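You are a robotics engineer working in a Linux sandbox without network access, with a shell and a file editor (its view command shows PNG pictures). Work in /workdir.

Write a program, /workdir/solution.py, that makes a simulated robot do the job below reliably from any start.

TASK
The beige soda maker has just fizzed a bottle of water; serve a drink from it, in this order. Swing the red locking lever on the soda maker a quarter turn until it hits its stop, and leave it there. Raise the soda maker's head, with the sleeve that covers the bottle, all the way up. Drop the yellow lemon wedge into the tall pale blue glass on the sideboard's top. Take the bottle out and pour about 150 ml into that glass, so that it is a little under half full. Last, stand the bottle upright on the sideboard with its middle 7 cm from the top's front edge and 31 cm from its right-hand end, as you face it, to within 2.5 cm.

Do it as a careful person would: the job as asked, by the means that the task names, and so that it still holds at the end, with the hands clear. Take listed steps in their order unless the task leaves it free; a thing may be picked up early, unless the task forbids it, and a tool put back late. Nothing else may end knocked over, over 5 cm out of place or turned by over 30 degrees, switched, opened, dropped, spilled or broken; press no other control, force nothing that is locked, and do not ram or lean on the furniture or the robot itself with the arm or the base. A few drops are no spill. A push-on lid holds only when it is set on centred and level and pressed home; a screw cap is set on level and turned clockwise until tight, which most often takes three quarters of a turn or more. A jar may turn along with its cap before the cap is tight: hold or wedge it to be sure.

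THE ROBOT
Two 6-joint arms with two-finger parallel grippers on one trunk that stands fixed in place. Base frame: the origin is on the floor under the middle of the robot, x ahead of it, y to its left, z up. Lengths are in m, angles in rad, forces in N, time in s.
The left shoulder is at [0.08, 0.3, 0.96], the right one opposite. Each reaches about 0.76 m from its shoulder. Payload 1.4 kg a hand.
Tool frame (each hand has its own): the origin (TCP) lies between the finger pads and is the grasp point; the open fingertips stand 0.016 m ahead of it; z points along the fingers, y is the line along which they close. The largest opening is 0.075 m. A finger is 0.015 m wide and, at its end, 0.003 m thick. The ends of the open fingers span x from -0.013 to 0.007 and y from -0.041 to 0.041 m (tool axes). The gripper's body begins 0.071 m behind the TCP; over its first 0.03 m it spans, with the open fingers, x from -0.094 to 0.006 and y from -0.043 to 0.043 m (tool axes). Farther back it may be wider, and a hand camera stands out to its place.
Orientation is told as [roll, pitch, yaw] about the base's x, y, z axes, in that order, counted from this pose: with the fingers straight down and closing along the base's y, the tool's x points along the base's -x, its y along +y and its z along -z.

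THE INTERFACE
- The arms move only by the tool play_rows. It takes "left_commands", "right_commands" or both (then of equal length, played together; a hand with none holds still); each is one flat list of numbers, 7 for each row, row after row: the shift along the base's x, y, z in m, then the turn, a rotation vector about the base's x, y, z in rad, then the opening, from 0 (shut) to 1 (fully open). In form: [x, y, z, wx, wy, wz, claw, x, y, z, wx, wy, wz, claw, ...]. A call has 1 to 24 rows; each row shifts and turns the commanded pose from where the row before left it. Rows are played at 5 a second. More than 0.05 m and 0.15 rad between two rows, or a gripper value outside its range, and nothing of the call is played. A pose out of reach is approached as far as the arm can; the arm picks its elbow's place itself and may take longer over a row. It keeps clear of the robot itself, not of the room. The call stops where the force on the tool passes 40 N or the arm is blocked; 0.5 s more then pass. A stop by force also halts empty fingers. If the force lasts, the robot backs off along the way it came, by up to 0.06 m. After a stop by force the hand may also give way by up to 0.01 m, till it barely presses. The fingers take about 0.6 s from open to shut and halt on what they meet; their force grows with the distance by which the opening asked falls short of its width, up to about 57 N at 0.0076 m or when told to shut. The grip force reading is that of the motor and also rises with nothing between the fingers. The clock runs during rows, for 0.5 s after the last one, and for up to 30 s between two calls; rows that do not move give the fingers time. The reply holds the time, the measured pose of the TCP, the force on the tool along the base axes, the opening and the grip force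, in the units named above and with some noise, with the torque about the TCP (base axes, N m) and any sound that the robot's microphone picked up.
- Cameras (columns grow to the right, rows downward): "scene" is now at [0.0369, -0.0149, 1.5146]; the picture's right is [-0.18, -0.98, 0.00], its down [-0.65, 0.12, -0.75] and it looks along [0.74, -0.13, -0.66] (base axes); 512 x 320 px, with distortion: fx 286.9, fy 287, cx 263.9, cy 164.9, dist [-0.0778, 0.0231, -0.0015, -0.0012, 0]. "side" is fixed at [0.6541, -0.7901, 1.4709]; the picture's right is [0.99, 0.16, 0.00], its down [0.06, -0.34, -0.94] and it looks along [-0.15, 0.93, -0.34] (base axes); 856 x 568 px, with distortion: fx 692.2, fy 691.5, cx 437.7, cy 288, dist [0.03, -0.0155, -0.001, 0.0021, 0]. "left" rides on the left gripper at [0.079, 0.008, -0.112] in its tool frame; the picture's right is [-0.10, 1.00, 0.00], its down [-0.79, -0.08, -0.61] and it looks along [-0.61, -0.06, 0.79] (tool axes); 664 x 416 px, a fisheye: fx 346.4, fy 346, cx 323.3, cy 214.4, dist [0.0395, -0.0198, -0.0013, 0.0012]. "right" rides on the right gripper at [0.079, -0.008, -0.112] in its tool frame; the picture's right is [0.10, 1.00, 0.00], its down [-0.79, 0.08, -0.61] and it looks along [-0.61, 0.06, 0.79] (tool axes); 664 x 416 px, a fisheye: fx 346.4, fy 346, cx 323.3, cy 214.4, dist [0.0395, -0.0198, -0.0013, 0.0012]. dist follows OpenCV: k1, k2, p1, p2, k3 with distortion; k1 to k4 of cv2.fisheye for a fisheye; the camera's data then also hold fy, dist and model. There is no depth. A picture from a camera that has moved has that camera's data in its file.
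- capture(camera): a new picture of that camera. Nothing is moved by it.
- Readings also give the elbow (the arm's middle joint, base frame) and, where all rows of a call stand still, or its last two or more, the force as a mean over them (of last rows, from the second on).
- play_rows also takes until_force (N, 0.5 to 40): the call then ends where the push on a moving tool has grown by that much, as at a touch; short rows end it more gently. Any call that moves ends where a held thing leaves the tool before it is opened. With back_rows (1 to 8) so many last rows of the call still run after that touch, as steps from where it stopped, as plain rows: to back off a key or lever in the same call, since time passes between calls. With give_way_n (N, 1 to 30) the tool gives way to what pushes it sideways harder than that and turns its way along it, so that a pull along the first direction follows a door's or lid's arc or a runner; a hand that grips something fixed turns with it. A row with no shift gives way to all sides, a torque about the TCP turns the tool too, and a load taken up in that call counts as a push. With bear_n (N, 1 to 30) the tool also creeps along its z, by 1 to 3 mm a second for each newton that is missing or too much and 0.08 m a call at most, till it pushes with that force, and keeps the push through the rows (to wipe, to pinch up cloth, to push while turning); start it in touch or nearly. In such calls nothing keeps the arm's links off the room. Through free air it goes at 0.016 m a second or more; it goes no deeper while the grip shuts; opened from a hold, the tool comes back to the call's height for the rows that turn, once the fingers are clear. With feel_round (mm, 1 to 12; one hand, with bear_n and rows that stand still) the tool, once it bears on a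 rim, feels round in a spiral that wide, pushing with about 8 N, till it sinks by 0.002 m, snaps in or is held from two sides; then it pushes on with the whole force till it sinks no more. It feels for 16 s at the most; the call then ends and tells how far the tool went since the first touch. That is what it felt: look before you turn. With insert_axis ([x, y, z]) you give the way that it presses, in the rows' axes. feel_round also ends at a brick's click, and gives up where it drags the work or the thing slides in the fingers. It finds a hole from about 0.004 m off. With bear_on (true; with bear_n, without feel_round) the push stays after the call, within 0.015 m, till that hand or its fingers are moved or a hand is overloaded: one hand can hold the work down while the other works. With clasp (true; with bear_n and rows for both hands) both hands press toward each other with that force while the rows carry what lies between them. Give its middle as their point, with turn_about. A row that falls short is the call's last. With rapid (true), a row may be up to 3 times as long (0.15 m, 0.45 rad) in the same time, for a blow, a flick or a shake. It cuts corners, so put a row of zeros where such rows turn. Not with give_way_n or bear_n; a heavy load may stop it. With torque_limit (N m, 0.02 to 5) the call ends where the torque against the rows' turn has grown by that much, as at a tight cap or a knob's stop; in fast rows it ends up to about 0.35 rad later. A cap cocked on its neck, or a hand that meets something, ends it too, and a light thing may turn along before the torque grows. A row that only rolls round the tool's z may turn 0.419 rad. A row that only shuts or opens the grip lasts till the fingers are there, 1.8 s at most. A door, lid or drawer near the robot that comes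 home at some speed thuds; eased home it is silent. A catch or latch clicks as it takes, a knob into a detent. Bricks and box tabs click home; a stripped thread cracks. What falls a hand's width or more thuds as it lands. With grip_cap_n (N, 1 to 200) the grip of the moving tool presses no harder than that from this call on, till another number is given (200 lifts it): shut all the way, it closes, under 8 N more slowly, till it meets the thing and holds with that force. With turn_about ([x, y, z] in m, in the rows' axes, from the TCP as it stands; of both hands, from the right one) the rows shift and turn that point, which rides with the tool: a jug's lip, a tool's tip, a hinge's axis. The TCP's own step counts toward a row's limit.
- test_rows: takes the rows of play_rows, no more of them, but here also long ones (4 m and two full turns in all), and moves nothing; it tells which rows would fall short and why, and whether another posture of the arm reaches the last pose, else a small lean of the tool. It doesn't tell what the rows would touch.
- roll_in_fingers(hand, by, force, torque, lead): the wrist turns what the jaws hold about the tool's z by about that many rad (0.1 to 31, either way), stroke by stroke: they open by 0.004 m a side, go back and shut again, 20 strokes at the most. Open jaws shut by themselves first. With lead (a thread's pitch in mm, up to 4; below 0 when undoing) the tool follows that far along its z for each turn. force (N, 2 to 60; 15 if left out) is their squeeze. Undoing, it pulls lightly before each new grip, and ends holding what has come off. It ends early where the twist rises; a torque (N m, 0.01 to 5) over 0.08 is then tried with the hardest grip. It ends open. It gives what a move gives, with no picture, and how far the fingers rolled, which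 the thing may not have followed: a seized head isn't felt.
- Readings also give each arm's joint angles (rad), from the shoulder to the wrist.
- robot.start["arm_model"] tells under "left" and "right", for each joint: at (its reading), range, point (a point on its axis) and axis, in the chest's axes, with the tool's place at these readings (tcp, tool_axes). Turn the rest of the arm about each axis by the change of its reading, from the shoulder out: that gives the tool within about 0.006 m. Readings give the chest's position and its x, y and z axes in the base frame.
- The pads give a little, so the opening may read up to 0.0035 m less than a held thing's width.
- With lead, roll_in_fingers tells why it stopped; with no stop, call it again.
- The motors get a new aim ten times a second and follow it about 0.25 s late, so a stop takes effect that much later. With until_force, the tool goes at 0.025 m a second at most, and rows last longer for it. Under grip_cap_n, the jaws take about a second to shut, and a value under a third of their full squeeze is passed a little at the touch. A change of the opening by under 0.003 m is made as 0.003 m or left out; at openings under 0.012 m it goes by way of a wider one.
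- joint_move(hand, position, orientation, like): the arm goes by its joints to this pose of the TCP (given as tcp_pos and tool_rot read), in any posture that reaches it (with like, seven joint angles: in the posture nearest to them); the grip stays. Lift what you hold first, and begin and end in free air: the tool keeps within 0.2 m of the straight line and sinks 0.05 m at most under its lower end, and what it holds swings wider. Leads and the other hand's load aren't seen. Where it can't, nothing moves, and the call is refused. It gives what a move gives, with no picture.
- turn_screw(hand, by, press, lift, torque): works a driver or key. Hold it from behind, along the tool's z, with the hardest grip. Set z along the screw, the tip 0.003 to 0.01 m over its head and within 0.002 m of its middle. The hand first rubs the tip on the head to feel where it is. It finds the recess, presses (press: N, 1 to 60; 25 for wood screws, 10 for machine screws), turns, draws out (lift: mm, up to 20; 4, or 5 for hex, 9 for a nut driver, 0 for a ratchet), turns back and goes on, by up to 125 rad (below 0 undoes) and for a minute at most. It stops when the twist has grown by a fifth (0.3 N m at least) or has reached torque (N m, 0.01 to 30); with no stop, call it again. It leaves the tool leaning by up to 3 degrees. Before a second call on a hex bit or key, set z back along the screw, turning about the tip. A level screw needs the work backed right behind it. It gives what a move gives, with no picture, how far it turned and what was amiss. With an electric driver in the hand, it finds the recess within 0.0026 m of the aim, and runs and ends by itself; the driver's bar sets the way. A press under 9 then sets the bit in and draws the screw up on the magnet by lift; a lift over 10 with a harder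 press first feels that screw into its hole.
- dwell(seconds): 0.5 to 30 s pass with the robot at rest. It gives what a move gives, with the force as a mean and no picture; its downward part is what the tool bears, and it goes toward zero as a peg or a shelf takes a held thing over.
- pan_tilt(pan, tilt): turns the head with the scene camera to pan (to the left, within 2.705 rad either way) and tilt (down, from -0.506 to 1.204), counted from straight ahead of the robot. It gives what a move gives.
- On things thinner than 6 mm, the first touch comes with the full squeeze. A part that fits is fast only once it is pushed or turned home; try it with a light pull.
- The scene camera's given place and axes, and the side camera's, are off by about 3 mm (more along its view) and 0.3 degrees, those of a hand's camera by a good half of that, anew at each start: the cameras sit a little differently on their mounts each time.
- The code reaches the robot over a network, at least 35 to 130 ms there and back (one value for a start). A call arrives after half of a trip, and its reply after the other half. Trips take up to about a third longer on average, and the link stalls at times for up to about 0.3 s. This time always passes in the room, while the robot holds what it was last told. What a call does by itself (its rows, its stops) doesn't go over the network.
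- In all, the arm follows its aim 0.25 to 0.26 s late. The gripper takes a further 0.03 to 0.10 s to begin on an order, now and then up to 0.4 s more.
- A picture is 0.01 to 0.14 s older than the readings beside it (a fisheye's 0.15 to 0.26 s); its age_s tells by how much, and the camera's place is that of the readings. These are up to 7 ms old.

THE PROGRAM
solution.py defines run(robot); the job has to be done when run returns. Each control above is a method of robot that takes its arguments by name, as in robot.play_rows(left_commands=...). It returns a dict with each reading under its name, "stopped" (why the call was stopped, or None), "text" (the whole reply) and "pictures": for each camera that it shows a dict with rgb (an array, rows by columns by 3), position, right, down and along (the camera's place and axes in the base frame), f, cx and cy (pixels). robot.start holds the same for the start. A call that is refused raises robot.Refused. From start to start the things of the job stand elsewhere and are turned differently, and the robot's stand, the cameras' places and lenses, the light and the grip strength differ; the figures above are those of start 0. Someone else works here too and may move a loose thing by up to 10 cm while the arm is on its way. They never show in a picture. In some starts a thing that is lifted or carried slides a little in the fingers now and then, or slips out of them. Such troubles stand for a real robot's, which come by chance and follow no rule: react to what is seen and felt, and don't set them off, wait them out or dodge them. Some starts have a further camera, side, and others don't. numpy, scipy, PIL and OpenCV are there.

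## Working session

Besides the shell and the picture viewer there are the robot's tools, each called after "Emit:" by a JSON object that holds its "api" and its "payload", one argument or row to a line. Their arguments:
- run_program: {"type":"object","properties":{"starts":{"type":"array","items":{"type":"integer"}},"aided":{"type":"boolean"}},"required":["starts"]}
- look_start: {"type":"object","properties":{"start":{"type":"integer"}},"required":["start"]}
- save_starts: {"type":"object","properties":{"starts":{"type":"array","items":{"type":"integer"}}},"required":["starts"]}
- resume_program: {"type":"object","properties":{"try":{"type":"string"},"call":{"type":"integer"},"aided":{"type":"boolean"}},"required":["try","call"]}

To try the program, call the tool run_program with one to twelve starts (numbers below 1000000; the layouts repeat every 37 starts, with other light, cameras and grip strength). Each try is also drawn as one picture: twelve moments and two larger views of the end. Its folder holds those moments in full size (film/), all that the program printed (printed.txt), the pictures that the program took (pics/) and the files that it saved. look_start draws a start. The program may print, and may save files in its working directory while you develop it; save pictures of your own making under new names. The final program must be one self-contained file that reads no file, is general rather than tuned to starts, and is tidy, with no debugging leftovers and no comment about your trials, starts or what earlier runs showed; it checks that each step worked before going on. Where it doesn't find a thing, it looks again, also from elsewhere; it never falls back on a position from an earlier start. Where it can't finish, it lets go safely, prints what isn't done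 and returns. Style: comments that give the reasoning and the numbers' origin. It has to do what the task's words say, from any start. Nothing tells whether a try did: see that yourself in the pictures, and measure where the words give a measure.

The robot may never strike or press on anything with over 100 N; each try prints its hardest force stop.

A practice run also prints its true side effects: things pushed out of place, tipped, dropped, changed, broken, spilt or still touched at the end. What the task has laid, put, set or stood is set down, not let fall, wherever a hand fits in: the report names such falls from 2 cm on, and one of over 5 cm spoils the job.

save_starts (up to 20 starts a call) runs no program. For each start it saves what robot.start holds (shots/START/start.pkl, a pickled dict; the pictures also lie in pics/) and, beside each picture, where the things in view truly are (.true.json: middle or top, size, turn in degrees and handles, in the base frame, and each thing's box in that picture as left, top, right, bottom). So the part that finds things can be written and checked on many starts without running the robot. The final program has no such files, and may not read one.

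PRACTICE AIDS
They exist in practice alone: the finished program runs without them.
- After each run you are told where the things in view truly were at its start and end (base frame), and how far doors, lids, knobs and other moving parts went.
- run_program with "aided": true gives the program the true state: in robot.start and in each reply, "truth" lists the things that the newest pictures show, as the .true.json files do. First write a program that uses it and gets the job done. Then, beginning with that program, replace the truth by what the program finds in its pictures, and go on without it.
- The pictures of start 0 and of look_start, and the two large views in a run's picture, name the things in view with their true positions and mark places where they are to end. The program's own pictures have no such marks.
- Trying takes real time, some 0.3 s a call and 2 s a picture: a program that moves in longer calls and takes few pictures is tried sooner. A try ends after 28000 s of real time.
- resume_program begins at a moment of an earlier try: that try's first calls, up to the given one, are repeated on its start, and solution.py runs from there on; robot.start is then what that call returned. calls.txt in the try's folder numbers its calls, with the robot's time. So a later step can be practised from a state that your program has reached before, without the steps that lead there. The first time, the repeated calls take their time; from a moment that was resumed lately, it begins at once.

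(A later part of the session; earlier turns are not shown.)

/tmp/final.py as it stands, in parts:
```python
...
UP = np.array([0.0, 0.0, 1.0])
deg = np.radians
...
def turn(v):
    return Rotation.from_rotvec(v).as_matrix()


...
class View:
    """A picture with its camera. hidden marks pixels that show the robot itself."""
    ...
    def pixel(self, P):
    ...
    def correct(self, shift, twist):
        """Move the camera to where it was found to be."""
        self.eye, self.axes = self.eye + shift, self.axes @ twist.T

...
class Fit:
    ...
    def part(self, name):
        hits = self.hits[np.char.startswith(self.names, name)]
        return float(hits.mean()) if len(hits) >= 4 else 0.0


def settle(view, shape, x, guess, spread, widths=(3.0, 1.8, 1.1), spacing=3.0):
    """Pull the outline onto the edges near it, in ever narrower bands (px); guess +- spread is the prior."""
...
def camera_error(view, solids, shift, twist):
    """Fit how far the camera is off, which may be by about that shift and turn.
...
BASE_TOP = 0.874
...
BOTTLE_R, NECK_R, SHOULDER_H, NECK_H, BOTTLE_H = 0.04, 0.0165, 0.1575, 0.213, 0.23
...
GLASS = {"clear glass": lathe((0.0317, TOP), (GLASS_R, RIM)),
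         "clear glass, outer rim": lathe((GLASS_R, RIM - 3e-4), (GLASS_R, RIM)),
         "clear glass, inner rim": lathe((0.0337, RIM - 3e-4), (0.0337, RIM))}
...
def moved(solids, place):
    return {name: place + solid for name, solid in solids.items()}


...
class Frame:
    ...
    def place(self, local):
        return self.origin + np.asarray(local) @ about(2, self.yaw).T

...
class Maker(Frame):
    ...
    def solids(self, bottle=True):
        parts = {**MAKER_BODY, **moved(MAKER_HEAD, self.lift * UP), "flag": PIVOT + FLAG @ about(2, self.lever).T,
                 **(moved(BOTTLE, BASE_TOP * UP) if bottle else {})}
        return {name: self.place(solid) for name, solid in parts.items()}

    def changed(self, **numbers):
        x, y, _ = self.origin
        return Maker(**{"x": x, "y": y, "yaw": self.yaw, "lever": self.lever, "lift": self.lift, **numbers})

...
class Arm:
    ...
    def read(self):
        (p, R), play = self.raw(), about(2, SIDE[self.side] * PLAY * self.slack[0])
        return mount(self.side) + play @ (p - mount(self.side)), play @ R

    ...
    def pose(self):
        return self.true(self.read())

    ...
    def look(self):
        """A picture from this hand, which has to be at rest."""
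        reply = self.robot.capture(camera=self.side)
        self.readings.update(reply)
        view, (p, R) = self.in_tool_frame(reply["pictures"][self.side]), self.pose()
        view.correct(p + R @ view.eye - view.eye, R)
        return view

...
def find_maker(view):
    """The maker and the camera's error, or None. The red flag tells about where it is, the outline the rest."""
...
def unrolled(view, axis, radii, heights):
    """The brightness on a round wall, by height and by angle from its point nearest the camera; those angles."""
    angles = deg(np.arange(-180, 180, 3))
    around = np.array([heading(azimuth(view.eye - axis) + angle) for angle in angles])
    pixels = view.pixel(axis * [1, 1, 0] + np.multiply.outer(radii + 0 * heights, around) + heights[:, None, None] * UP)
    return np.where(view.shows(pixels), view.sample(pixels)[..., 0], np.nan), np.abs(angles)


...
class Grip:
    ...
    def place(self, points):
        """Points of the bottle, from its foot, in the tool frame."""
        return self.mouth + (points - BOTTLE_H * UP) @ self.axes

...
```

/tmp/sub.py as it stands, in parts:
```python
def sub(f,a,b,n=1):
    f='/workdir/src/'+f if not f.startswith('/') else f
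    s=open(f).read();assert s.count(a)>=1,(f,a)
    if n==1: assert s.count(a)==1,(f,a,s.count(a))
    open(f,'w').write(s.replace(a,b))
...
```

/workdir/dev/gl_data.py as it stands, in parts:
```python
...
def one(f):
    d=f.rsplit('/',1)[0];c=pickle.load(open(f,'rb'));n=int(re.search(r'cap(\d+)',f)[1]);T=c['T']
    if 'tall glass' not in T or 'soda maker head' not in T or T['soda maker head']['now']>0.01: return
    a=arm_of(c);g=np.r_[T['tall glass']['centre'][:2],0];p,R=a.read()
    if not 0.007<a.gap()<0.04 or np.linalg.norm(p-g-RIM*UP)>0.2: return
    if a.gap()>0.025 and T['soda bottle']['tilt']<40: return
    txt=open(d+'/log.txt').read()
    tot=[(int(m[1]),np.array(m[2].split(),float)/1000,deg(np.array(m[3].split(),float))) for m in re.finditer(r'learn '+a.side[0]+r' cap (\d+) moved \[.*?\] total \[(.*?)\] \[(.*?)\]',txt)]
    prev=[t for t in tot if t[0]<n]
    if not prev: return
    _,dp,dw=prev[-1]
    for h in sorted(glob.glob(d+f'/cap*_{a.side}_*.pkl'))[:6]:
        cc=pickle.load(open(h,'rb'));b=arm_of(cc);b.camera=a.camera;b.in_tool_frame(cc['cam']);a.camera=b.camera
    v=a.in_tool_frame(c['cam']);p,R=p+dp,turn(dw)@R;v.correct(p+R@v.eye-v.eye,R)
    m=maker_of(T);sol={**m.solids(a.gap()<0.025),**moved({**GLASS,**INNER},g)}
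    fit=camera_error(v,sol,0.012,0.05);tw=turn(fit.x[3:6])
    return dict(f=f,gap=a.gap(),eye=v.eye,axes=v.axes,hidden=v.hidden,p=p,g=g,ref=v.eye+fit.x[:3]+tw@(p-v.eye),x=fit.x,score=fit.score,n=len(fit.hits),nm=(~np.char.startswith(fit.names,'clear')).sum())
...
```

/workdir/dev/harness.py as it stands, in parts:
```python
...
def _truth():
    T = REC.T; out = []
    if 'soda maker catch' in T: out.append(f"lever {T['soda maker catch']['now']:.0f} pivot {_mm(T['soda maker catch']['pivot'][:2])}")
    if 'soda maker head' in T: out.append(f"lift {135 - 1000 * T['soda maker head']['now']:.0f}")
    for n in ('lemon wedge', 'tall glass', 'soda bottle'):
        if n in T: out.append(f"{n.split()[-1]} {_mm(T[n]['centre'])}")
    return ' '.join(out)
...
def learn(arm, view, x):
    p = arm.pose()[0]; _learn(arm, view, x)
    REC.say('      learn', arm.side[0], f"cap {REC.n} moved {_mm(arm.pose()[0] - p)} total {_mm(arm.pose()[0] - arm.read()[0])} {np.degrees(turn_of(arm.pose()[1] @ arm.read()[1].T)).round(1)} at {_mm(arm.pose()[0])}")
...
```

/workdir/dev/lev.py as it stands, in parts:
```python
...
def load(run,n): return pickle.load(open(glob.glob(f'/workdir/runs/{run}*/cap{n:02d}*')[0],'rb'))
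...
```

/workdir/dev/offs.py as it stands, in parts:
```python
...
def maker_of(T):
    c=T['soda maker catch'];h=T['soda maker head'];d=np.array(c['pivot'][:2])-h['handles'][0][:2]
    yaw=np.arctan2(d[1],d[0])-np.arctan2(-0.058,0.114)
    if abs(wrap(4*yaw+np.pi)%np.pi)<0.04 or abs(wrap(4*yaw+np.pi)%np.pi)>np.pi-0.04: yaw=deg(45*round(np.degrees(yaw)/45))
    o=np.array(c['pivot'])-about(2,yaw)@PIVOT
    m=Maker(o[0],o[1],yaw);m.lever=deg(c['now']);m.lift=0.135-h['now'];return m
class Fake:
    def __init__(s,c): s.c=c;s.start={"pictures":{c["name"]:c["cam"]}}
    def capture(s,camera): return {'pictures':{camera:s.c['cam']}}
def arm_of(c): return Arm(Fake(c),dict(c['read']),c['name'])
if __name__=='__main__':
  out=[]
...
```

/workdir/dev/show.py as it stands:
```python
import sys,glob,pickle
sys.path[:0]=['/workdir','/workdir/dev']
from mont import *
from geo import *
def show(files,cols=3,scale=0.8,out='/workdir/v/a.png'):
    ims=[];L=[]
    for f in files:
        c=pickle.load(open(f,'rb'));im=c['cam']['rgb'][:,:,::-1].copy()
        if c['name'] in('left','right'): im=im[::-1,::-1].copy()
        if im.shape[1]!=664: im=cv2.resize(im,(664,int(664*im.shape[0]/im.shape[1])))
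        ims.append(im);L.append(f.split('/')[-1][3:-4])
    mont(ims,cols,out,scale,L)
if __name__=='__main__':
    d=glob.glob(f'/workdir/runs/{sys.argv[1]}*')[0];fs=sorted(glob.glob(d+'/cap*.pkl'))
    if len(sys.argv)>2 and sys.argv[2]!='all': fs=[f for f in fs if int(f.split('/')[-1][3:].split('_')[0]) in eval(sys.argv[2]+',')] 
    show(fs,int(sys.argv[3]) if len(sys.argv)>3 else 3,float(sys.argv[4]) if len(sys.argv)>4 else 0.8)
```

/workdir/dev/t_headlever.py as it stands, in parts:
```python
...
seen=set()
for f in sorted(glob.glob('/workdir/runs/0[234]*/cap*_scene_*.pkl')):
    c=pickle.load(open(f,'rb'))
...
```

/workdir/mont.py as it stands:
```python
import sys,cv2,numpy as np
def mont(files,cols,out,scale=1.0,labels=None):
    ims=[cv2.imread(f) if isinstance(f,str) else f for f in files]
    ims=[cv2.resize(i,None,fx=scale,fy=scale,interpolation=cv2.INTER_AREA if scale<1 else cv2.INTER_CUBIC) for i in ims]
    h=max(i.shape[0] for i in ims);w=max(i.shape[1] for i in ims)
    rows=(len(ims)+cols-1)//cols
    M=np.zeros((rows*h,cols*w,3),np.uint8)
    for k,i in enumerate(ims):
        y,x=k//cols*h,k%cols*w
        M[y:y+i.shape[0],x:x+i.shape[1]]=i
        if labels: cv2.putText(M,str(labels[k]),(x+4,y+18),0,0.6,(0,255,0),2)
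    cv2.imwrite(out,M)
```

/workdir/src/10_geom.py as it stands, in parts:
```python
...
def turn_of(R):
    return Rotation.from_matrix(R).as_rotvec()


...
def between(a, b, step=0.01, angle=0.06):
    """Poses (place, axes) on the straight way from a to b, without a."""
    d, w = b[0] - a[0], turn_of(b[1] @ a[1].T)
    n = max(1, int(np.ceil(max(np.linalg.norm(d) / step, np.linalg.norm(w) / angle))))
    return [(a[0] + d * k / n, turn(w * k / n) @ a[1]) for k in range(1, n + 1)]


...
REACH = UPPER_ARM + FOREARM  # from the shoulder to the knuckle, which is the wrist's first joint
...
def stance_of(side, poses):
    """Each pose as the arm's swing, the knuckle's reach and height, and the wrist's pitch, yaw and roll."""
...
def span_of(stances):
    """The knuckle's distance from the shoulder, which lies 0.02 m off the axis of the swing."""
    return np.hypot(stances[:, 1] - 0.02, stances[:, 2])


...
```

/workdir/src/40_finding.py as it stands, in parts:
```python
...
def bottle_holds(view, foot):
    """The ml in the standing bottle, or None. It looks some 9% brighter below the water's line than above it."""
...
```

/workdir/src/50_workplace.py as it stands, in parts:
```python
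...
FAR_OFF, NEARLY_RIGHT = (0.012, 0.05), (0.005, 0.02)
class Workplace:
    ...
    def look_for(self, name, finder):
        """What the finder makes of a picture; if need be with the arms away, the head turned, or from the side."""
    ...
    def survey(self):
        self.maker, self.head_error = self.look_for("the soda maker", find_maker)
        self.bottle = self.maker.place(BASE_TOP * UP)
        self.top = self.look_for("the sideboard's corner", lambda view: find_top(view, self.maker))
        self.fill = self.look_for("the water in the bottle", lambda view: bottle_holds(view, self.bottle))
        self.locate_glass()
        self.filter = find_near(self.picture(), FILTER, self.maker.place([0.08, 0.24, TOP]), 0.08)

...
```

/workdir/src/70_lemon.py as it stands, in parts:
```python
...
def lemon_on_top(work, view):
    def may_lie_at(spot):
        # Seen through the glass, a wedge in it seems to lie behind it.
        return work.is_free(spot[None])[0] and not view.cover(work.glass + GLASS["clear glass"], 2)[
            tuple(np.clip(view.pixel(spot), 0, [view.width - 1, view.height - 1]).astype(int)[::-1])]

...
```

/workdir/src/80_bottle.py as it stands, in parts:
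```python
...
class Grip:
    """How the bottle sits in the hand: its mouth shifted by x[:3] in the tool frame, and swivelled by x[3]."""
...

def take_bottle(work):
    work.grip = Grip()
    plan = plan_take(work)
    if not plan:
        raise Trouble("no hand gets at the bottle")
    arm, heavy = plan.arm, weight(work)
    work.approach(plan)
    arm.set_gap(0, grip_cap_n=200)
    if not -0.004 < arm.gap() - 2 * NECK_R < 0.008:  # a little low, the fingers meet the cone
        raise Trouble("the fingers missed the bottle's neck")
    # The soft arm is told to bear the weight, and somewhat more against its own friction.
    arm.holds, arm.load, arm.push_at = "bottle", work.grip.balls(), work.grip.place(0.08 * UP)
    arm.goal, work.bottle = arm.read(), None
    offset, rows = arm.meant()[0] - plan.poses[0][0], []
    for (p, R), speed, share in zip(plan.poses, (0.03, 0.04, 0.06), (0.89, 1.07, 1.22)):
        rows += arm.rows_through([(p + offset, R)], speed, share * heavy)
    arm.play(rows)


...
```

```bash
cd /workdir; cat src/40_finding.py; ls runs/050_start399 | head; cat dev/lg.sh
```

```text
# ---------------------------------------------------------------- finding things

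HEAD_CAMERA_ERROR = np.repeat([0.003, deg(0.3)], 3)  # as the robot's description gives it
# Outlines that fit score 0.6 to 0.85; laid over something else they score under 0.55.
GOOD_FIT = 0.56
FAIR_FIT = 0.5  # enough for a thing that is known to be there, and is partly faint or hidden


def edge_match(view, solids, parts=None):
    """How well the outline of the solids, or of some of them, lies on the picture's edges as it stands (0 to 1)."""
    line = Outline(view, solids, 3.0)
    u, v = np.round(line.pixels).astype(int).T
    match = view.edges()[line.kinds, v, u][np.isin(line.names, list(parts or solids))]
    return float(match.sum() / (len(match) + 8))


def is_red(view):
    """The flag's pixels. Wood has as much green as lies midway between its red and blue; the flag has far less."""
    return (view.tones[..., 2] < -0.4) & (view.tones[..., 1] > 1.2)


def is_yellow(view):
    """The lemon's pixels: they have far more green than wood has, and less blue."""
    return (view.tones[..., 2] > 0.38) & (view.tones[..., 1] > 1.5)


def find_maker(view):
    """The maker and the camera's error, or None. The red flag tells about where it is, the outline the rest."""
    guesses = []
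    for blob in view.blobs(is_red(view), 10)[:5]:
        flag = view.on_level(blob.mean(0), PIVOT[2])
        if np.hypot(*flag[:2]) < 1.2 and view.ray(blob.mean(0))[2] < 0:
            for yaw in np.arctan2(flag[1], flag[0]) + deg(np.arange(-80, 81, 8)):
                x = np.r_[(flag - about(2, yaw) @ (PIVOT + FLAG.mean(0)))[:2], yaw]
                guesses.append((edge_match(view, Maker(*x).solids()), np.r_[x, np.zeros(6)]))
    fits = [settle(view, lambda x: as_seen(Maker(*x[:3]).solids(), view.eye, x[3:]), guess, guess,
                   np.r_[0.02, 0.02, 0.15, HEAD_CAMERA_ERROR])
            for _, guess in sorted(guesses, key=lambda guess: -guess[0])[:3]]
    best = max(fits, key=lambda fit: fit.score, default=Fit(None))
    return (Maker(*best.x[:3]), best.x[3:]) if best.score > GOOD_FIT else None


def find_top(view, maker):
    """The top's front right corner, facing as the top does, or None. It lies where the wood's colour ends."""
    def tones_at(frame, a, b, z):
        pixels = view.pixel(frame.place(np.stack(np.broadcast_arrays(a[:, None], b, z), -1)))
        return view.sample(pixels)[..., 1], view.shows(pixels)

    def first_end(tones, seen):
        """Along the first axis: the index at which the wood ends in most columns, and the share of these."""
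        wood, both = np.abs(tones - colour) < 0.55, seen[:-4] & seen[4:]
        on_top = np.logical_and.accumulate((wood & seen).sum(1) >= 0.15 * seen.sum(1))  # the floor is of wood, too
        ends = on_top[:-4] * (wood[:-4] & ~wood[4:] & both).sum(1) / (both.sum(1) + 15)
        near = np.nonzero((ends > 0.6 * ends.max()) & (np.abs(np.arange(len(ends)) - ends.argmax()) < 4))[0]
        return np.average(near, weights=ends[near]) + 2 if len(near) else 0, ends.max()

    tones, seen = tones_at(maker, np.arange(-0.17, -0.08, 0.01), np.arange(-0.15, 0.35, 0.01), TOP)
    if not seen.any():
        return None
    colour, step, fronts = np.median(tones[seen]), 0.003, []
    # The slab's front face is of the same wood, so that the colour ends at its lower edge.
    for turned in deg(np.arange(-30, 30.1, 1.0)):
        frame = Frame(*maker.origin[:2], maker.yaw + turned)
        k, share = first_end(*tones_at(frame, np.arange(-0.1, -0.5, -step), np.arange(-0.2, 0.6, 0.008), TOP - SLAB))
        fronts.append((share, turned, -0.1 - k * step))
    share, turned, front = np.transpose(fronts)
    weights = np.maximum(share - 0.8 * share.max(), 1e-9)
    frame = Frame(*maker.origin[:2], maker.yaw + np.average(turned, weights=weights))
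    front = np.average(front, weights=weights)
    tones, seen = tones_at(frame, front + np.arange(0.03, 0.47, 0.004), np.arange(-0.08, -0.8, -step), TOP)
    k, end_share = first_end(tones.T, seen.T)
    if min(share.max(), end_share) < 0.3:
        return None
    end = -0.08 - k * step
    end += max(end - frame.local(view.eye)[1], 0) * SLAB / (view.eye[2] - TOP)  # from beyond, the end's face shows too
    return Frame(*frame.place([front, end, 0])[:2], frame.yaw)


def find_glass(view, spots):
    """The glass's foot, sought at these spots, or None. It is bluer than whatever is seen on either side of it."""
    across = np.cross(UP, unit((spots - view.eye) * [1, 1, 0]))
    offsets = GLASS_R * np.array([-1.35, -0.55, 0, 0.55, 1.35])
    heights = TOP + np.arange(0.015, 0.13, 0.015)
    pixels = view.pixel(spots[:, None, None] + heights[:, None, None] * UP + offsets[:, None] * across[:, None, None])
    warmth = view.sample(pixels.reshape(len(spots), -1, 2))[..., 1].reshape(pixels.shape[:-1])
    step = np.clip(warmth[..., [0, 4]].min(-1) - warmth[..., 1:4].max(-1), -0.2, 0.3)
    bluer = (step * view.shows(pixels).all(-1)).mean(1)
    fits = [Fit(None)]
    while bluer.max() > 0.05 and len(fits) < 4:
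        guess = spots[bluer.argmax(), :2]
        bluer[np.linalg.norm(spots[:, :2] - guess, axis=1) < 0.04] = 0
        fits.append(settle(view, lambda x: moved(GLASS, np.r_[x, 0]), guess, guess, np.full(2, 0.02), spacing=2.0))
    best = max(fits, key=lambda fit: fit.score)
    return np.r_[best.x, 0] if best.score > GOOD_FIT else None


def floor_colours(view, glass):
    """How warm the colour is at spots on the glass's floor. A wedge makes some of them warmer by 0.15 to 0.5."""
    steps = np.arange(-0.022, 0.023, 0.002)
    spots = [[x, y, GLASS_FLOOR + 0.002] for x in steps for y in steps if np.hypot(x, y) < 0.022]
    return view.sample(view.pixel(glass + spots)[None])[0, :, 1]


def find_lemon(view, may_lie_at):
    """The wedge as it lies on the top, or None: a yellow patch of its size, turned as the patch is drawn out."""
    def patch_of(frame):
        solid = frame.place(LEMON)
        m = cv2.moments(view.pixel(solid[view.rim(solid)]).astype(np.float32))
        return m["m00"], np.array([[m["m10"], m["m01"]], [m["mu20"] - m["mu02"], 2 * m["mu11"]]]) / m["m00"]

    for blob in view.blobs(is_yellow(view), 12):
        middle, spread = blob.mean(0), np.cov(blob.T)
        spot = view.on_level(middle, LEMON_Z)
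        if view.ray(middle)[2] > -0.05 or not may_lie_at(spot):
            continue
        drawn_out = [spread[0, 0] - spread[1, 1], 2 * spread[0, 1]]
        frame = min((Frame(*spot[:2], yaw) for yaw in deg(np.arange(0, 180, 4))),
                    key=lambda frame: np.linalg.norm(patch_of(frame)[1][1] - drawn_out))
        area, (centre, _) = patch_of(frame)
        if 0.45 < len(blob) / area < 2.2:
            return Frame(*(2 * spot - view.on_level(centre, LEMON_Z))[:2], frame.yaw)
    return None


# The maker's moving parts: their solids, and the values that they may take.
MOVING = {"lever": (["flag"], deg(np.arange(0, 91, 3))), "lift": (list(MAKER_HEAD), np.arange(0, 0.136, 0.003))}


def fit_moving(view, maker, name, shift, twist):
    """Fit the camera's error and, as a seventh number, the maker's lever or lift. It may not be as expected."""
    parts, values = MOVING[name]
    spread, fits = np.r_[np.repeat([shift, twist], 3) / 2, 3 * values[1]], []

    def shape(x):
        return as_seen(maker.changed(**{name: x[6]}).solids(), view.eye, x)

    for left_out in ([], parts):
        error = camera_error(view, {k: v for k, v in maker.solids().items() if k not in left_out}, shift, twist).x
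        match = np.array([edge_match(view, shape(np.r_[error, value]), parts) for value in values])
        peaks = sorted(np.nonzero(match == maximum_filter(match, 3))[0], key=lambda k: -match[k])[:3]
        fits += [settle(view, shape, guess, guess, spread) for guess in (np.r_[error, values[k]] for k in peaks)]
        best = max(fits, key=lambda fit: fit.score + fit.part(parts[0]))
        if best.score > GOOD_FIT and abs(best.x[6] - getattr(maker, name)) < 2 * values[1]:
            break
    return best


def find_near(view, solids, foot, within):
    """The foot of a round thing that stands about there, or None."""
    reach = int(within * view.f / np.linalg.norm(foot + 0.1 * UP - view.eye)) + 4
    steps = within / 2 * np.array(list(itertools.product((0, -1, 1), repeat=2)))
    fit = seek(view, lambda x: moved(solids, np.r_[x, foot[2]]), foot[:2] + steps, np.full(2, within), reach)
    is_there = fit.score > GOOD_FIT and np.linalg.norm(fit.x - foot[:2]) < 1.3 * within
    return np.r_[fit.x, foot[2]] if is_there else None


def under_neck(view, foot):
    """The spot under the neck of a bottle found there. Half on the maker's base, it leans by 11 degrees."""
    def placed(x, points):
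        """With its middle at x[:2], leaning by x[2:] about x and y, and with the rim of its foot on the top."""
        rise = BOTTLE_H / 2 + BOTTLE_R * np.linalg.norm(x[2:])
        return np.r_[x[:2], foot[2] + rise] + (points - BOTTLE_H / 2 * UP) @ turn(np.r_[x[2:], 0]).T

    def fit(lean, shift):
        guess = np.r_[foot[:2] + shift * np.cross(lean, UP)[:2], lean[:2]]
        return settle(view, lambda x: {name: placed(x, solid) for name, solid in BOTTLE.items()}, guess, guess,
                      np.r_[0.02, 0.02, [0.002 + 0.2 * np.linalg.norm(lean)] * 2])

    best = max((fit(deg(11) * heading(way), shift) for way in deg(np.arange(0, 360, 45)) for shift in (0, 0.1)),
               key=lambda fit: fit.score)
    if best.score < fit(0 * UP, 0).score + 0.05:
        return foot
    return np.r_[placed(best.x, NECK_H * UP)[:2], foot[2]]


def unrolled(view, axis, radii, heights):
    """The brightness on a round wall, by height and by angle from its point nearest the camera; those angles."""
    angles = deg(np.arange(-180, 180, 3))
    around = np.array([heading(azimuth(view.eye - axis) + angle) for angle in angles])
    pixels = view.pixel(axis * [1, 1, 0] + np.multiply.outer(radii + 0 * heights, around) + heights[:, None, None] * UP)
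    return np.where(view.shows(pixels), view.sample(pixels)[..., 0], np.nan), np.abs(angles)


def bottle_holds(view, foot):
    """The ml in the standing bottle, or None. It looks some 9% brighter below the water's line than above it."""
    heights = foot[2] + np.arange(0.03, SHOULDER_H, 0.001)
    wall, angles = unrolled(view, foot, BOTTLE_R - 0.001, heights)
    step = np.nan_to_num(np.clip(wall[:-8] - wall[8:], -0.1, 0.1))[:, angles < deg(55)].mean(1)
    peak = (step > 0.7 * step.max()) & (np.abs(np.arange(len(step)) - step.argmax()) < 10)
    if step.max() < 0.06:
        return None
    return 1e6 * np.pi * (BOTTLE_R - 0.001) ** 2 * (heights[4:-4][peak].mean() - foot[2] - 0.002)


def water_in(view, glass):
    """The ml in the glass, or None. The water's edge is a dark line on both walls, with brighter water under it.

    The wedge hides it below 0.035 m. Edges seen through the empty glass score under 0.02, water over 0.026."""
    heights = np.arange(TOP + 0.025, RIM - 0.02, 0.0005)
    wall, angles = unrolled(view, glass, glass_inside(heights), heights)
    wall = gaussian_filter(wall, (1.6, 1.5), mode=("nearest", "wrap"))
    under, at, over = wall[:-14], wall[7:-7], wall[14:]
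    step = np.nan_to_num(np.clip(under - at, -0.04, 0.04))
    line = np.nan_to_num(np.clip(np.minimum(under, over) - at, -0.03, 0.03))
    far = line[:, angles > deg(115)].mean(1)  # seen through the water, the far line lies 1 to 3 mm lower
    score = (step + line)[:, angles < deg(55)].mean(1) + np.max([np.roll(far, k) for k in (2, 4, 6)], 0)
    score[heights[7:-7] < TOP + 0.035] = 0
    return glass_holds(heights[7:-7][score.argmax()]) if score.max() > 0.023 else None
calls.txt
cap01_scene_look_for.pkl
cap02_scene_look_for.pkl
cap03_scene_look_for.pkl
cap04_scene_look_for.pkl
cap05_scene_.pkl
cap06_right_fix.pkl
cap07_right_fix.pkl
cap08_right_measure.pkl
cap09_right_fix.pkl
#!/bin/bash
# lg.sh run start [from-pattern] [to-pattern]
f=/workdir/runs/$1_start$2/log.txt
awk -v a="${3:-START}" -v b="${4:-FINISH}" '$0~a{p=1} p{print} p&&$0~b{exit}' $f | sed -E 's/ w[0-9]+\]/]/; s/  +/ /g; s/\[ /[/g' | grep -v "camera_error.*XX" | cut -c1-${W:-210}
```

```bash
cd /workdir; cat > /tmp/t2.py <<'E'
import sys;sys.path[:0]=['/workdir','/workdir/dev']
from offs import *
c=pickle.load(open('/workdir/runs/050_start399/cap03_scene_look_for.pkl','rb'))
v=View(c['cam']);m,err=find_maker(v);v.correct(err[:3],turn(err[3:]));foot=m.place(BASE_TOP*UP)
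heights = foot[2] + np.arange(0.03, SHOULDER_H, 0.001)
wall, angles = unrolled(v, foot, BOTTLE_R - 0.001, heights)
step = np.nan_to_num(np.clip(wall[:-8] - wall[8:], -0.1, 0.1))[:, angles < deg(55)].mean(1)
np.set_printoptions(precision=2)
print(np.c_[(heights[4:-4]-foot[2])*1000,step*100][::3].T)
u,w=v.pixel(foot+0.1*UP).astype(int)
im=cv2.resize(v.rgb[w-50:w+50,u-40:u+40,::-1],None,fx=7,fy=7,interpolation=cv2.INTER_CUBIC)
W=np.nan_to_num(wall[::-1],nan=3);W=np.clip((W-np.percentile(W,2))/(W.max()-np.percentile(W,2)),0,1)*255
W=cv2.cvtColor(cv2.resize(W[:,30:90].astype(np.uint8),(420,700)),cv2.COLOR_GRAY2BGR)
cv2.imwrite('/workdir/v/a.png',np.hstack([im,W]))
E
python3 /tmp/t2.py; python3 dev/show.py 050_start381 "6" 1 1.3; cp v/a.png v/b.png; python3 /tmp/t2.py >/dev/null
```

```text
[[ 34.    37.    40.    43.    46.    49.    52.    55.    58.    61.    64.    67.    70.    73.    76.    79.    82.    85.    88.    91.    94.    97.   100.   103.   106.   109.   112.   115.
  118.   121.   124.   127.   130.   133.   136.   139.   142.   145.   148.   151.  ]
 [  1.27   2.33   4.41   7.21   8.88   8.13   6.25   3.64   1.51   0.48  -0.62  -2.09  -3.17  -2.66  -0.29   4.19   8.34   8.44   7.19   2.58  -2.18  -3.96  -3.43  -2.54  -0.81   0.92   1.17   1.04
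    2.48   5.3    5.64   0.47  -5.79  -6.79  -3.83  -0.95  -0.84  -2.16  -3.23  -3.8 ]]
```

View /workdir/v/a.png

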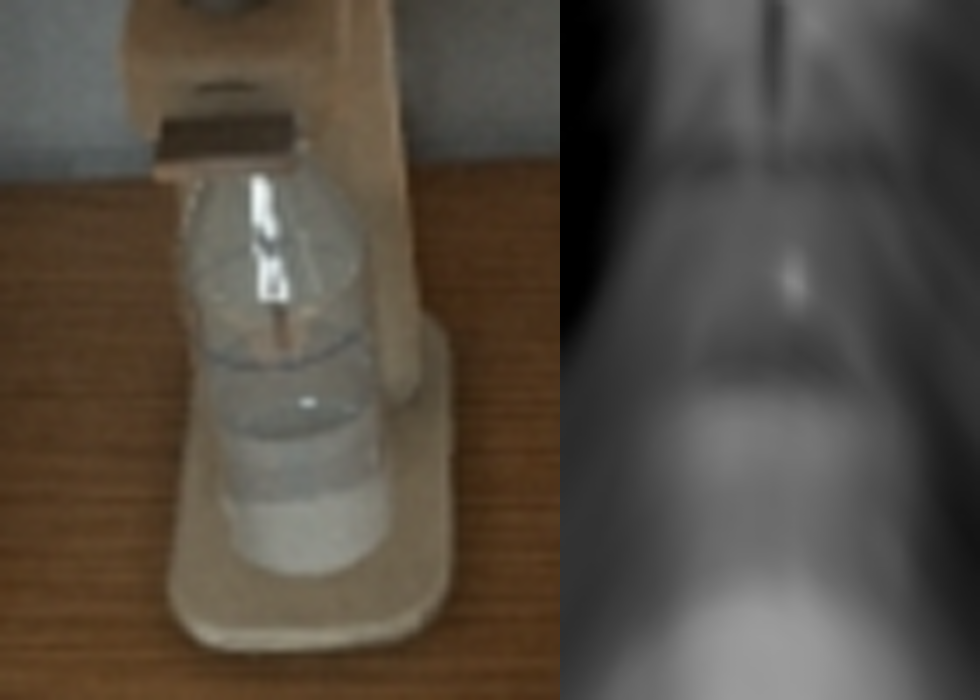

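View /workdir/v/b.png

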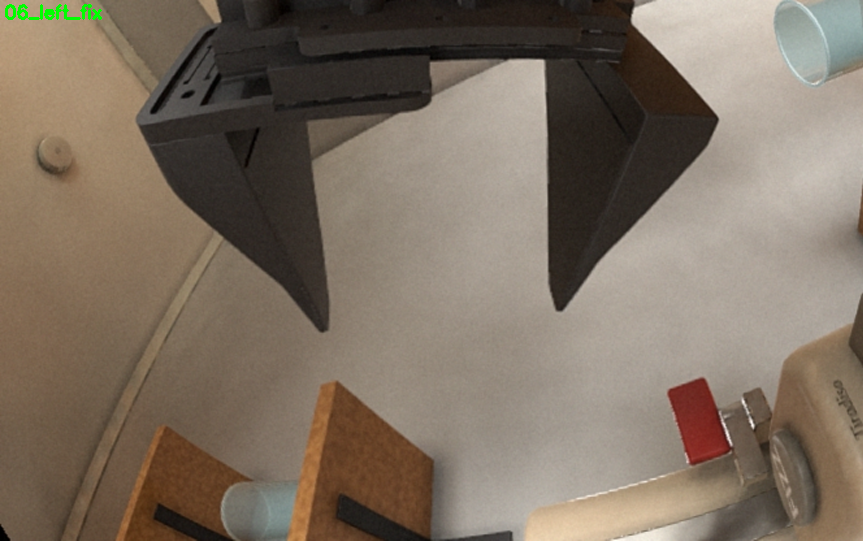

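```bash
cd /workdir/dev; cat > fill_data.py <<'E'
from offs import *
from multiprocessing import Pool
def pack(v,foot):
    heights = foot[2] + np.arange(0.02, SHOULDER_H+0.01, 0.001)
    wall, angles = unrolled(v, foot, BOTTLE_R - 0.001, heights)
    return wall,angles,heights-foot[2]
def shot(f):
    s=pickle.load(open(f,'rb'));v=View(s['pictures']['scene']);r=find_maker(v)
    if not r: return
    m,e=r;v.correct(e[:3],turn(e[3:]));return (f[9:],'start',*pack(v,m.place(BASE_TOP*UP)))
def run(d):
    out=[];e=None
    for f in sorted(glob.glob(d+'/cap*_scene_*.pkl'),key=lambda f:int(f.split('cap')[-1].split('_')[0])):
        c=pickle.load(open(f,'rb'));T=c['T'];v=View(c['cam'])
        if 'soda bottle' not in T or 'soda maker head' not in T or 'soda maker catch' not in T: continue
        if e is None:
            r=find_maker(v)
            if not r: return out
            e=r[1];v.correct(e[:3],turn(e[3:]));out.append((f[14:],'start',*pack(v,r[0].place(BASE_TOP*UP))));continue
        if T['soda maker head']['now']<0.01 and abs(T['soda bottle']['centre'][2]-0.989)<0.002 and T['soda bottle'].get('tilt',0)<2:
            v.correct(e[:3],turn(e[3:]));m=maker_of(T)
            fit=settle(v,lambda x:m.changed(x=x[0],y=x[1],yaw=x[2]).solids(),np.r_[m.origin[:2],m.yaw],np.r_[m.origin[:2],m.yaw],np.array([.02,.02,.15]))
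            out.append((f[14:],'lifted',*pack(v,np.r_[fit.x[:2],BASE_TOP])));break
    return out
if __name__=='__main__':
    P=Pool(2);D=[d for d in P.map(shot,sorted(glob.glob('/workdir/shots/*/start.pkl'))) if d]
    D+=sum(P.map(run,sorted(glob.glob('/workdir/runs/04[2-5]_*')+glob.glob('/workdir/runs/05*_*'))),[])
    pickle.dump(D,open('/tmp/fill.pkl','wb'));print(len(D))
E
OMP_NUM_THREADS=1 python3 fill_data.py; cat > fill_test.py <<'E'
from offs import *
D=pickle.load(open('/tmp/fill.pkl','rb'))
def now(w,a,k=8,top=55,c=0.1):
    s=np.zeros(len(w));s[k//2:-k//2]=np.nan_to_num(np.clip(w[:-k]-w[k:],-c,c))[:,a<deg(top)].mean(1);return s
def sect(w,a,k=8,c=0.1):
    s=np.zeros(len(w));d=np.nan_to_num(np.clip(w[:-k]-w[k:],-c,c));s[k//2:-k//2]=np.minimum(d[:,a<deg(25)].mean(1),d[:,(a>deg(25))&(a<deg(62))].mean(1));return s
def sharp(w,a,k=6,c=0.1,top=55):
    s=now(w,a,k,top,c);return s-0.5*np.maximum(np.roll(s,7),0)-0.5*np.maximum(np.roll(s,-7),0)
V={'now':now,'k4':lambda w,a:now(w,a,4),'k6':lambda w,a:now(w,a,6),'k6c.06':lambda w,a:now(w,a,6,55,.06),'t70':lambda w,a:now(w,a,6,70),'sect':sect,'sect6':lambda w,a:sect(w,a,6),'sharp':sharp}
for kind in ('start','lifted'):
  for n,f in V.items():
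    R=[]
    for name,k,w,a,h in D:
        if k!=kind: continue
        s=f(w,a);ok=(h>0.034)&(h<0.152);t=np.abs(h-0.0855)<0.006
        R.append((s[t].max(),s[ok&(h<0.074)].max(),s[ok&(h>0.097)].max()))
    R=np.array(R);print(kind,n.ljust(7),len(R),'true',np.percentile(R[:,0],[0,5,50]).round(3).tolist(),'low/true',np.percentile(R[:,1]/R[:,0],[50,90,98,100]).round(2).tolist(),'high/true',np.percentile(R[:,2]/R[:,0],[50,90,98,100]).round(2).tolist())
E
python3 fill_test.py
```

```text
155
start now     123 true [0.027, 0.078, 0.098] low/true [0.43, 0.6, 1.1, 1.35] high/true [0.32, 0.58, 0.79, 2.34]
start k4      123 true [0.01, 0.047, 0.071] low/true [0.31, 0.45, 0.79, 2.67] high/true [0.28, 0.53, 0.76, 5.6]
start k6      123 true [0.021, 0.068, 0.091] low/true [0.36, 0.49, 0.96, 1.56] high/true [0.3, 0.56, 0.78, 2.86]
start k6c.06  123 true [0.016, 0.052, 0.06] low/true [0.52, 0.74, 1.16, 1.47] high/true [0.47, 0.72, 0.94, 2.72]
start t70     123 true [0.015, 0.057, 0.08] low/true [0.38, 0.54, 1.02, 2.1] high/true [0.26, 0.58, 0.82, 3.16]
start sect    123 true [0.0, 0.059, 0.092] low/true [0.44, 0.6, 2.27, 48949732.54] high/true [0.2, 0.52, 1.63, 87797415.38]
start sect6   123 true [-0.0, 0.046, 0.078] low/true [0.38, 0.56, 1.04, 2.96] high/true [0.2, 0.54, 0.68, 2.07]
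start sharp   123 true [-0.005, 0.045, 0.07] low/true [0.21, 0.33, 0.61, 0.77] high/true [0.38, 0.67, 0.87, 0.97]
lifted now     32 true [0.08, 0.082, 0.097] low/true [0.4, 0.6, 0.8, 1.03] high/true [0.3, 0.52, 0.57, 0.61]
lifted k4      32 true [0.044, 0.048, 0.071] low/true [0.28, 0.42, 0.58, 0.73] high/true [0.28, 0.47, 0.51, 0.54]
lifted k6      32 true [0.064, 0.069, 0.09] low/true [0.32, 0.49, 0.69, 0.88] high/true [0.29, 0.5, 0.54, 0.57]
lifted k6c.06  32 true [0.054, 0.055, 0.06] low/true [0.51, 0.7, 0.91, 1.04] high/true [0.42, 0.64, 0.71, 0.79]
lifted t70     32 true [0.053, 0.061, 0.079] low/true [0.35, 0.46, 0.73, 0.95] high/true [0.27, 0.45, 0.58, 0.61]
lifted sect    32 true [0.06, 0.063, 0.089] low/true [0.4, 0.57, 0.9, 1.24] high/true [0.14, 0.35, 0.56, 0.67]
lifted sect6   32 true [0.047, 0.05, 0.076] low/true [0.34, 0.53, 0.84, 1.13] high/true [0.15, 0.36, 0.57, 0.67]
lifted sharp   32 true [0.041, 0.047, 0.068] low/true [0.18, 0.33, 0.49, 0.51] high/true [0.35, 0.6, 0.67, 0.67]
```

```bash
cd /workdir/dev; cat >> fill_test.py <<'E'
print()
rows=[]
for name,k,w,a,h in D:
    s=now(w,a,6);ok=(h>0.034)&(h<0.152);t=np.abs(h-0.0855)<0.006
    if s[t].max()<0.06 or s[ok&~(np.abs(h-0.0855)<0.012)].max()>0.7*s[t].max():
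        print(name,k,'true %.3f'%s[t].max(),'best at %.0f %.3f'%(1000*h[ok][s[ok].argmax()],s[ok].max()),'hidden %.2f'%np.isnan(w[:,a<1]).mean())
        W=np.nan_to_num(w[::-1,30:90],nan=np.nanmin(w));W=np.clip((W-np.percentile(W,2))/(W.max()-np.percentile(W,2)),0,1)*255;rows.append(cv2.resize(W.astype(np.uint8),(150,440)))
cv2.imwrite('/workdir/v/a.png',np.hstack(rows))
ml=[]
for name,k,w,a,h in D:
    s=now(w,a,6);t=np.abs(h-0.0855)<0.012;p=t&(s>0.7*s[t].max());ml.append(1e6*np.pi*0.039**2*(h[p].mean()-0.002))
print(np.nanpercentile(ml,[0,2,10,50,90,98,100]))
E
python3 fill_test.py | tail -n +17
```

```text
shots/1/start.pkl start true 0.086 best at 83 0.086 hidden 0.00
shots/112/start.pkl start true 0.092 best at 84 0.092 hidden 0.00
shots/131/start.pkl start true 0.045 best at 87 0.045 hidden 0.00
shots/135/start.pkl start true 0.078 best at 85 0.078 hidden 0.00
shots/136/start.pkl start true 0.087 best at 84 0.087 hidden 0.00
shots/20/start.pkl start true 0.023 best at 101 0.061 hidden 0.00
042_start20/cap01_scene_look_for.pkl start true 0.021 best at 101 0.060 hidden 0.00
050_start394/cap01_scene_look_for.pkl start true 0.083 best at 84 0.083 hidden 0.00
050_start399/cap01_scene_look_for.pkl start true 0.077 best at 84 0.077 hidden 0.00
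050_start399/cap16_scene_look_for.pkl lifted true 0.081 best at 85 0.081 hidden 0.00
[389.4 389.4 391.8 399.  403.8 408.5 446.8]
```

View /workdir/v/a.png

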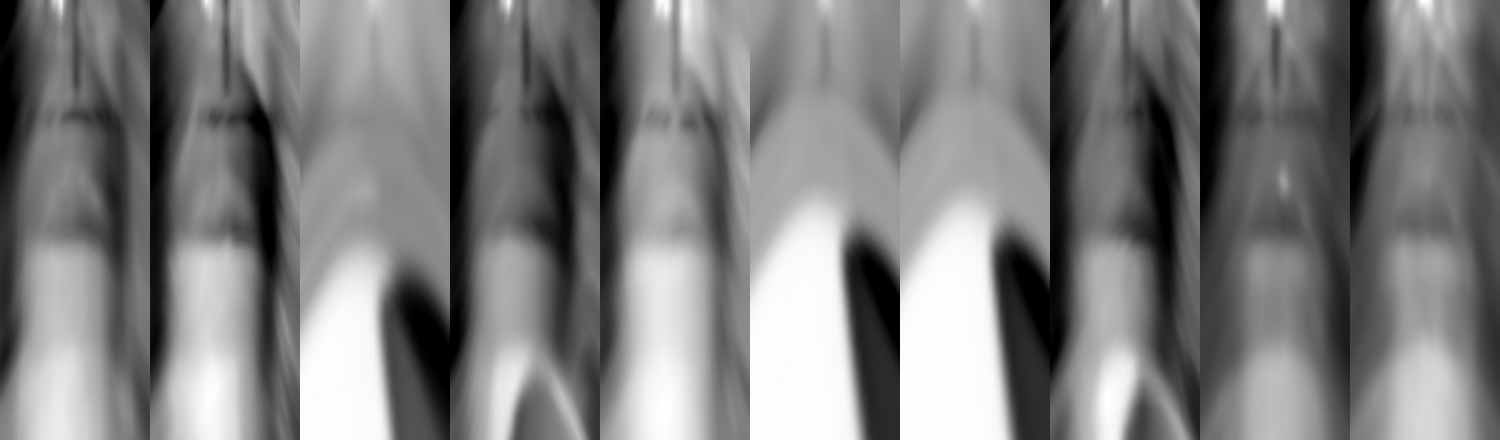

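```bash
cd /workdir/dev; python3 - <<'E'
from sub import *
between('40_finding.py','def bottle_holds','def water_in','''def bottle_holds(view, foot):
    """The ml in the standing bottle, or None. It looks some 9% brighter below the water's line than above it.

    Shadows on its floor show through the wall as well, but their edges are soft, and so count for less."""
    heights = foot[2] + np.arange(0.024, SHOULDER_H + 0.005, 0.001)
    wall, angles = unrolled(view, foot, BOTTLE_R - 0.001, heights)
    wall = wall[:, angles < deg(55)]
    step = np.nan_to_num(np.clip(wall[:-6] - wall[6:], -0.1, 0.1)).mean(1)
    sharp = step[7:-7] - (np.maximum(step[:-14], 0) + np.maximum(step[14:], 0)) / 2
    if sharp.max() < 0.03 or np.isnan(wall).mean() > 0.1:
        return None
    peak = (sharp > 0.7 * sharp.max()) & (np.abs(np.arange(len(sharp)) - sharp.argmax()) < 6)
    return 1e6 * np.pi * (BOTTLE_R - 0.001) ** 2 * (heights[10:-10][peak].mean() - foot[2] - 0.002)


''')
sub('50_workplace.py','''        self.fill = self.look_for("the water in the bottle", lambda view: bottle_holds(view, self.bottle))
''','')
sub('80_bottle.py','''def take_bottle(work):
    work.grip = Grip()
''','''def take_bottle(work):
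    if work.fill is None:
        work.fill = work.look_for("the water in the bottle", lambda view: bottle_holds(view, work.bottle))
    work.grip = Grip()
''')
E
cd ..; grep -n "\.fill" src/*.py | cut -c1-140; ./build.sh dev/harness.py; cat > /tmp/t3.py <<'E'
import sys;sys.path[:0]=['/workdir','/workdir/dev']
from offs import *
import lib
D=pickle.load(open('/tmp/fill.pkl','rb'));ml=[]
for name,k,w,a,h in D:
    lib.unrolled=lambda v,f,r,hs:(w[4:4+len(hs)],a)
    r=lib.bottle_holds(None,np.zeros(3));ml.append(r or np.nan)
    if not r or abs(r-400)>14: print(name,k,r)
print(np.nanpercentile(ml,[0,5,50,95,100]))
c=pickle.load(open('/workdir/runs/050_start381/cap06_left_fix.pkl','rb'));a=arm_of(c);T=c['T'];v=a.look()
m=maker_of(T);g=np.r_[T['tall glass']['centre'][:2],0]
print('q',np.degrees(c['read']['left_joint angles']),'span',span_of(stance_of('left',[a.read()])),REACH)
for name,sol in (('both',{**m.solids(),**moved(GLASS,g)}),('maker',m.solids())):
  for off in (FAR_OFF,(0.02,0.08)):
    fit=camera_error(v,sol,*off);b=arm_of(c);vv=b.look();b.learn(vv,fit.x)
    print('  ',name,off,'%.2f'%fit.score,len(fit.hits),'glass %.2f'%fit.part('clear glass'),(b.pose()[0]-b.read()[0])*1000,np.degrees(turn_of(b.pose()[1]@b.read()[1].T)),'err',b.error[[1,2]]*1000,np.degrees(b.error[[0,3,4,5]]),'extra %.1f'%(1000*(span_of(stance_of('left',[b.pose()]))-span_of(stance_of('left',[b.read()])))[0]),'max span %.1f'%(1000*b.spans[1][-1]))
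E
python3 /tmp/t3.py; sed -n '/^REACH/,/^def links_at/p' src/10_geom.py | head -90
```

```text
src/20_vision.py:89:        cv2.fillPoly(mask, [np.round(self.pixel(loop)).astype(np.int32)], 1)
src/50_workplace.py:22:        self.fill = None             # the ml in the bottle
src/80_bottle.py:69:    return 0.0098 * (work.fill + 60) * UP  # the empty bottle weighs about 60 g
src/80_bottle.py:126:    if work.fill is None:
src/80_bottle.py:127:        work.fill = work.look_for("the water in the bottle", lambda view: bottle_holds(view, work.bottle))
src/80_bottle.py:184:    arm, full = plan.arm, work.fill + work.poured
src/80_bottle.py:185:    onset, most = tilt_that_leaves(work.fill) + deg(0.5), tilt_that_leaves(full - WANTED) + deg(2)
src/80_bottle.py:207:        work.fill = full - work.poured
built
shots/20/start.pkl start 475.44706139795284
042_start20/cap01_scene_look_for.pkl start 623.5762966073652
[387.  391.8 399.  404.5 623.6]
q [ 31.4  27.8   0.   87.8 -48.5 105.6 -96.5] span [0.4] 0.5162
   both (0.012, 0.05) 0.72 364 glass 0.70 [-39.3   3.   22.6] [-1.7 -5.4  0.2] err [-23.6   1.2] [-2.2 -6.2  1.5  2.5] extra -21.3 max span 497.7
   both (0.02, 0.08) 0.72 364 glass 0.70 [-39.3   3.1  22.6] [-1.7 -5.4  0.2] err [-23.6   1.1] [-2.2 -6.2  1.5  2.5] extra -21.4 max span 497.7
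   maker (0.012, 0.05) 0.76 238 glass 0.00 [-40.7   4.7  25.9] [-1.2 -4.3 -0.3] err [-28.7   8.9] [-2.  -4.8  1.   2. ] extra -22.2 max span 496.9
   maker (0.02, 0.08) 0.76 239 glass 0.00 [-40.8   4.7  26.3] [-1.1 -4.2 -0.2] err [-29.1   9.7] [-2.  -4.7  1.1  2. ] extra -22.1 max span 497.0
REACH = UPPER_ARM + FOREARM  # from the shoulder to the knuckle, which is the wrist's first joint
WRIST_TO_TCP = np.array([0.0441, 0.0, 0.1662])
JOINT_LOW = np.array([-2.583, -1.536, 0.035, -1.536, 0.035, -2.059])
JOINT_HIGH = np.array([3.019, 2.059, 3.054, 1.536, 3.107, 2.059])
FULL_GAP = 0.075


def mount(side):
    return np.array([0.06, 0.3 * SIDE[side], 0.96])


def bearing(side, point):
    return azimuth(point - mount(side))


def stance_of(side, poses):
    """Each pose as the arm's swing, the knuckle's reach and height, and the wrist's pitch, yaw and roll."""
    P, R = np.array([p[0] for p in poses]), np.array([p[1] for p in poses])
    W = P - R @ WRIST_TO_TCP - mount(side)
    swing = np.arctan2(W[:, 1], W[:, 0])
    R = about(2, -swing) @ R
    x, z = R[:, :, 0], R[:, :, 2]
    tip = (np.arctan2(z[:, 0], z[:, 2]) + np.pi / 2) % (2 * np.pi) - np.pi / 2
    x0 = np.stack([np.cos(tip), 0 * tip, -np.sin(tip)], 1)
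    return np.stack([swing, np.hypot(W[:, 0], W[:, 1]) - WRIST * np.sin(tip), W[:, 2] - WRIST * np.cos(tip), tip,
                     np.arcsin(np.clip(z[:, 1], -1, 1)),
                     np.arctan2((x * np.cross(z, x0)).sum(1), (x * x0).sum(1))], 1)


def poses_of(side, stances):
    swing, r, h, tip, yaw, roll = np.transpose(stances)
    R = about(2, swing) @ about(1, tip) @ about(0, -yaw) @ about(2, roll)
    r, h = r + WRIST * np.sin(tip), h + WRIST * np.cos(tip)
    return list(zip(mount(side) + np.stack([r * np.cos(swing), r * np.sin(swing), h], 1) + R @ WRIST_TO_TCP, R))


def span_of(stances):
    """The knuckle's distance from the shoulder, which lies 0.02 m off the axis of the swing."""
    return np.hypot(stances[:, 1] - 0.02, stances[:, 2])


def stretched(stances, span):
    """The stances with the knuckle that far from the shoulder."""
    result = stances.copy()
    result[:, 1:3] = [0.02, 0] + (stances[:, 1:3] - [0.02, 0]) * (span / span_of(stances))[:, None]
    return result


def joints_for(side, poses):
    """Joint angles (elbow up) for each pose, and the spare reach in m (below 0: out of reach)."""
    s, (swing, r, h, tip, yaw, roll) = SIDE[side], stance_of(side, poses).T
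    span = np.hypot(r - 0.02, h)
    bend = np.arccos(np.clip((span ** 2 - UPPER_ARM ** 2 - FOREARM ** 2) / (2 * UPPER_ARM * FOREARM), -1, 1))
    lean = np.arctan2(r - 0.02, h) - np.arctan2(FOREARM * np.sin(bend), UPPER_ARM + FOREARM * np.cos(bend))
    Q = np.stack([-s * swing, lean, bend + FOREARM_KINK, tip - lean - bend - FOREARM_KINK,
                  np.pi / 2 + s * yaw, -s * roll], 1)
    # A radian short of a joint's end counts like 0.1 m of reach.
    spare = np.minimum(REACH - span, 0.1 * np.minimum(Q - JOINT_LOW, JOINT_HIGH - Q).min(1))
    return Q, spare


def links_at(side, Q):
```

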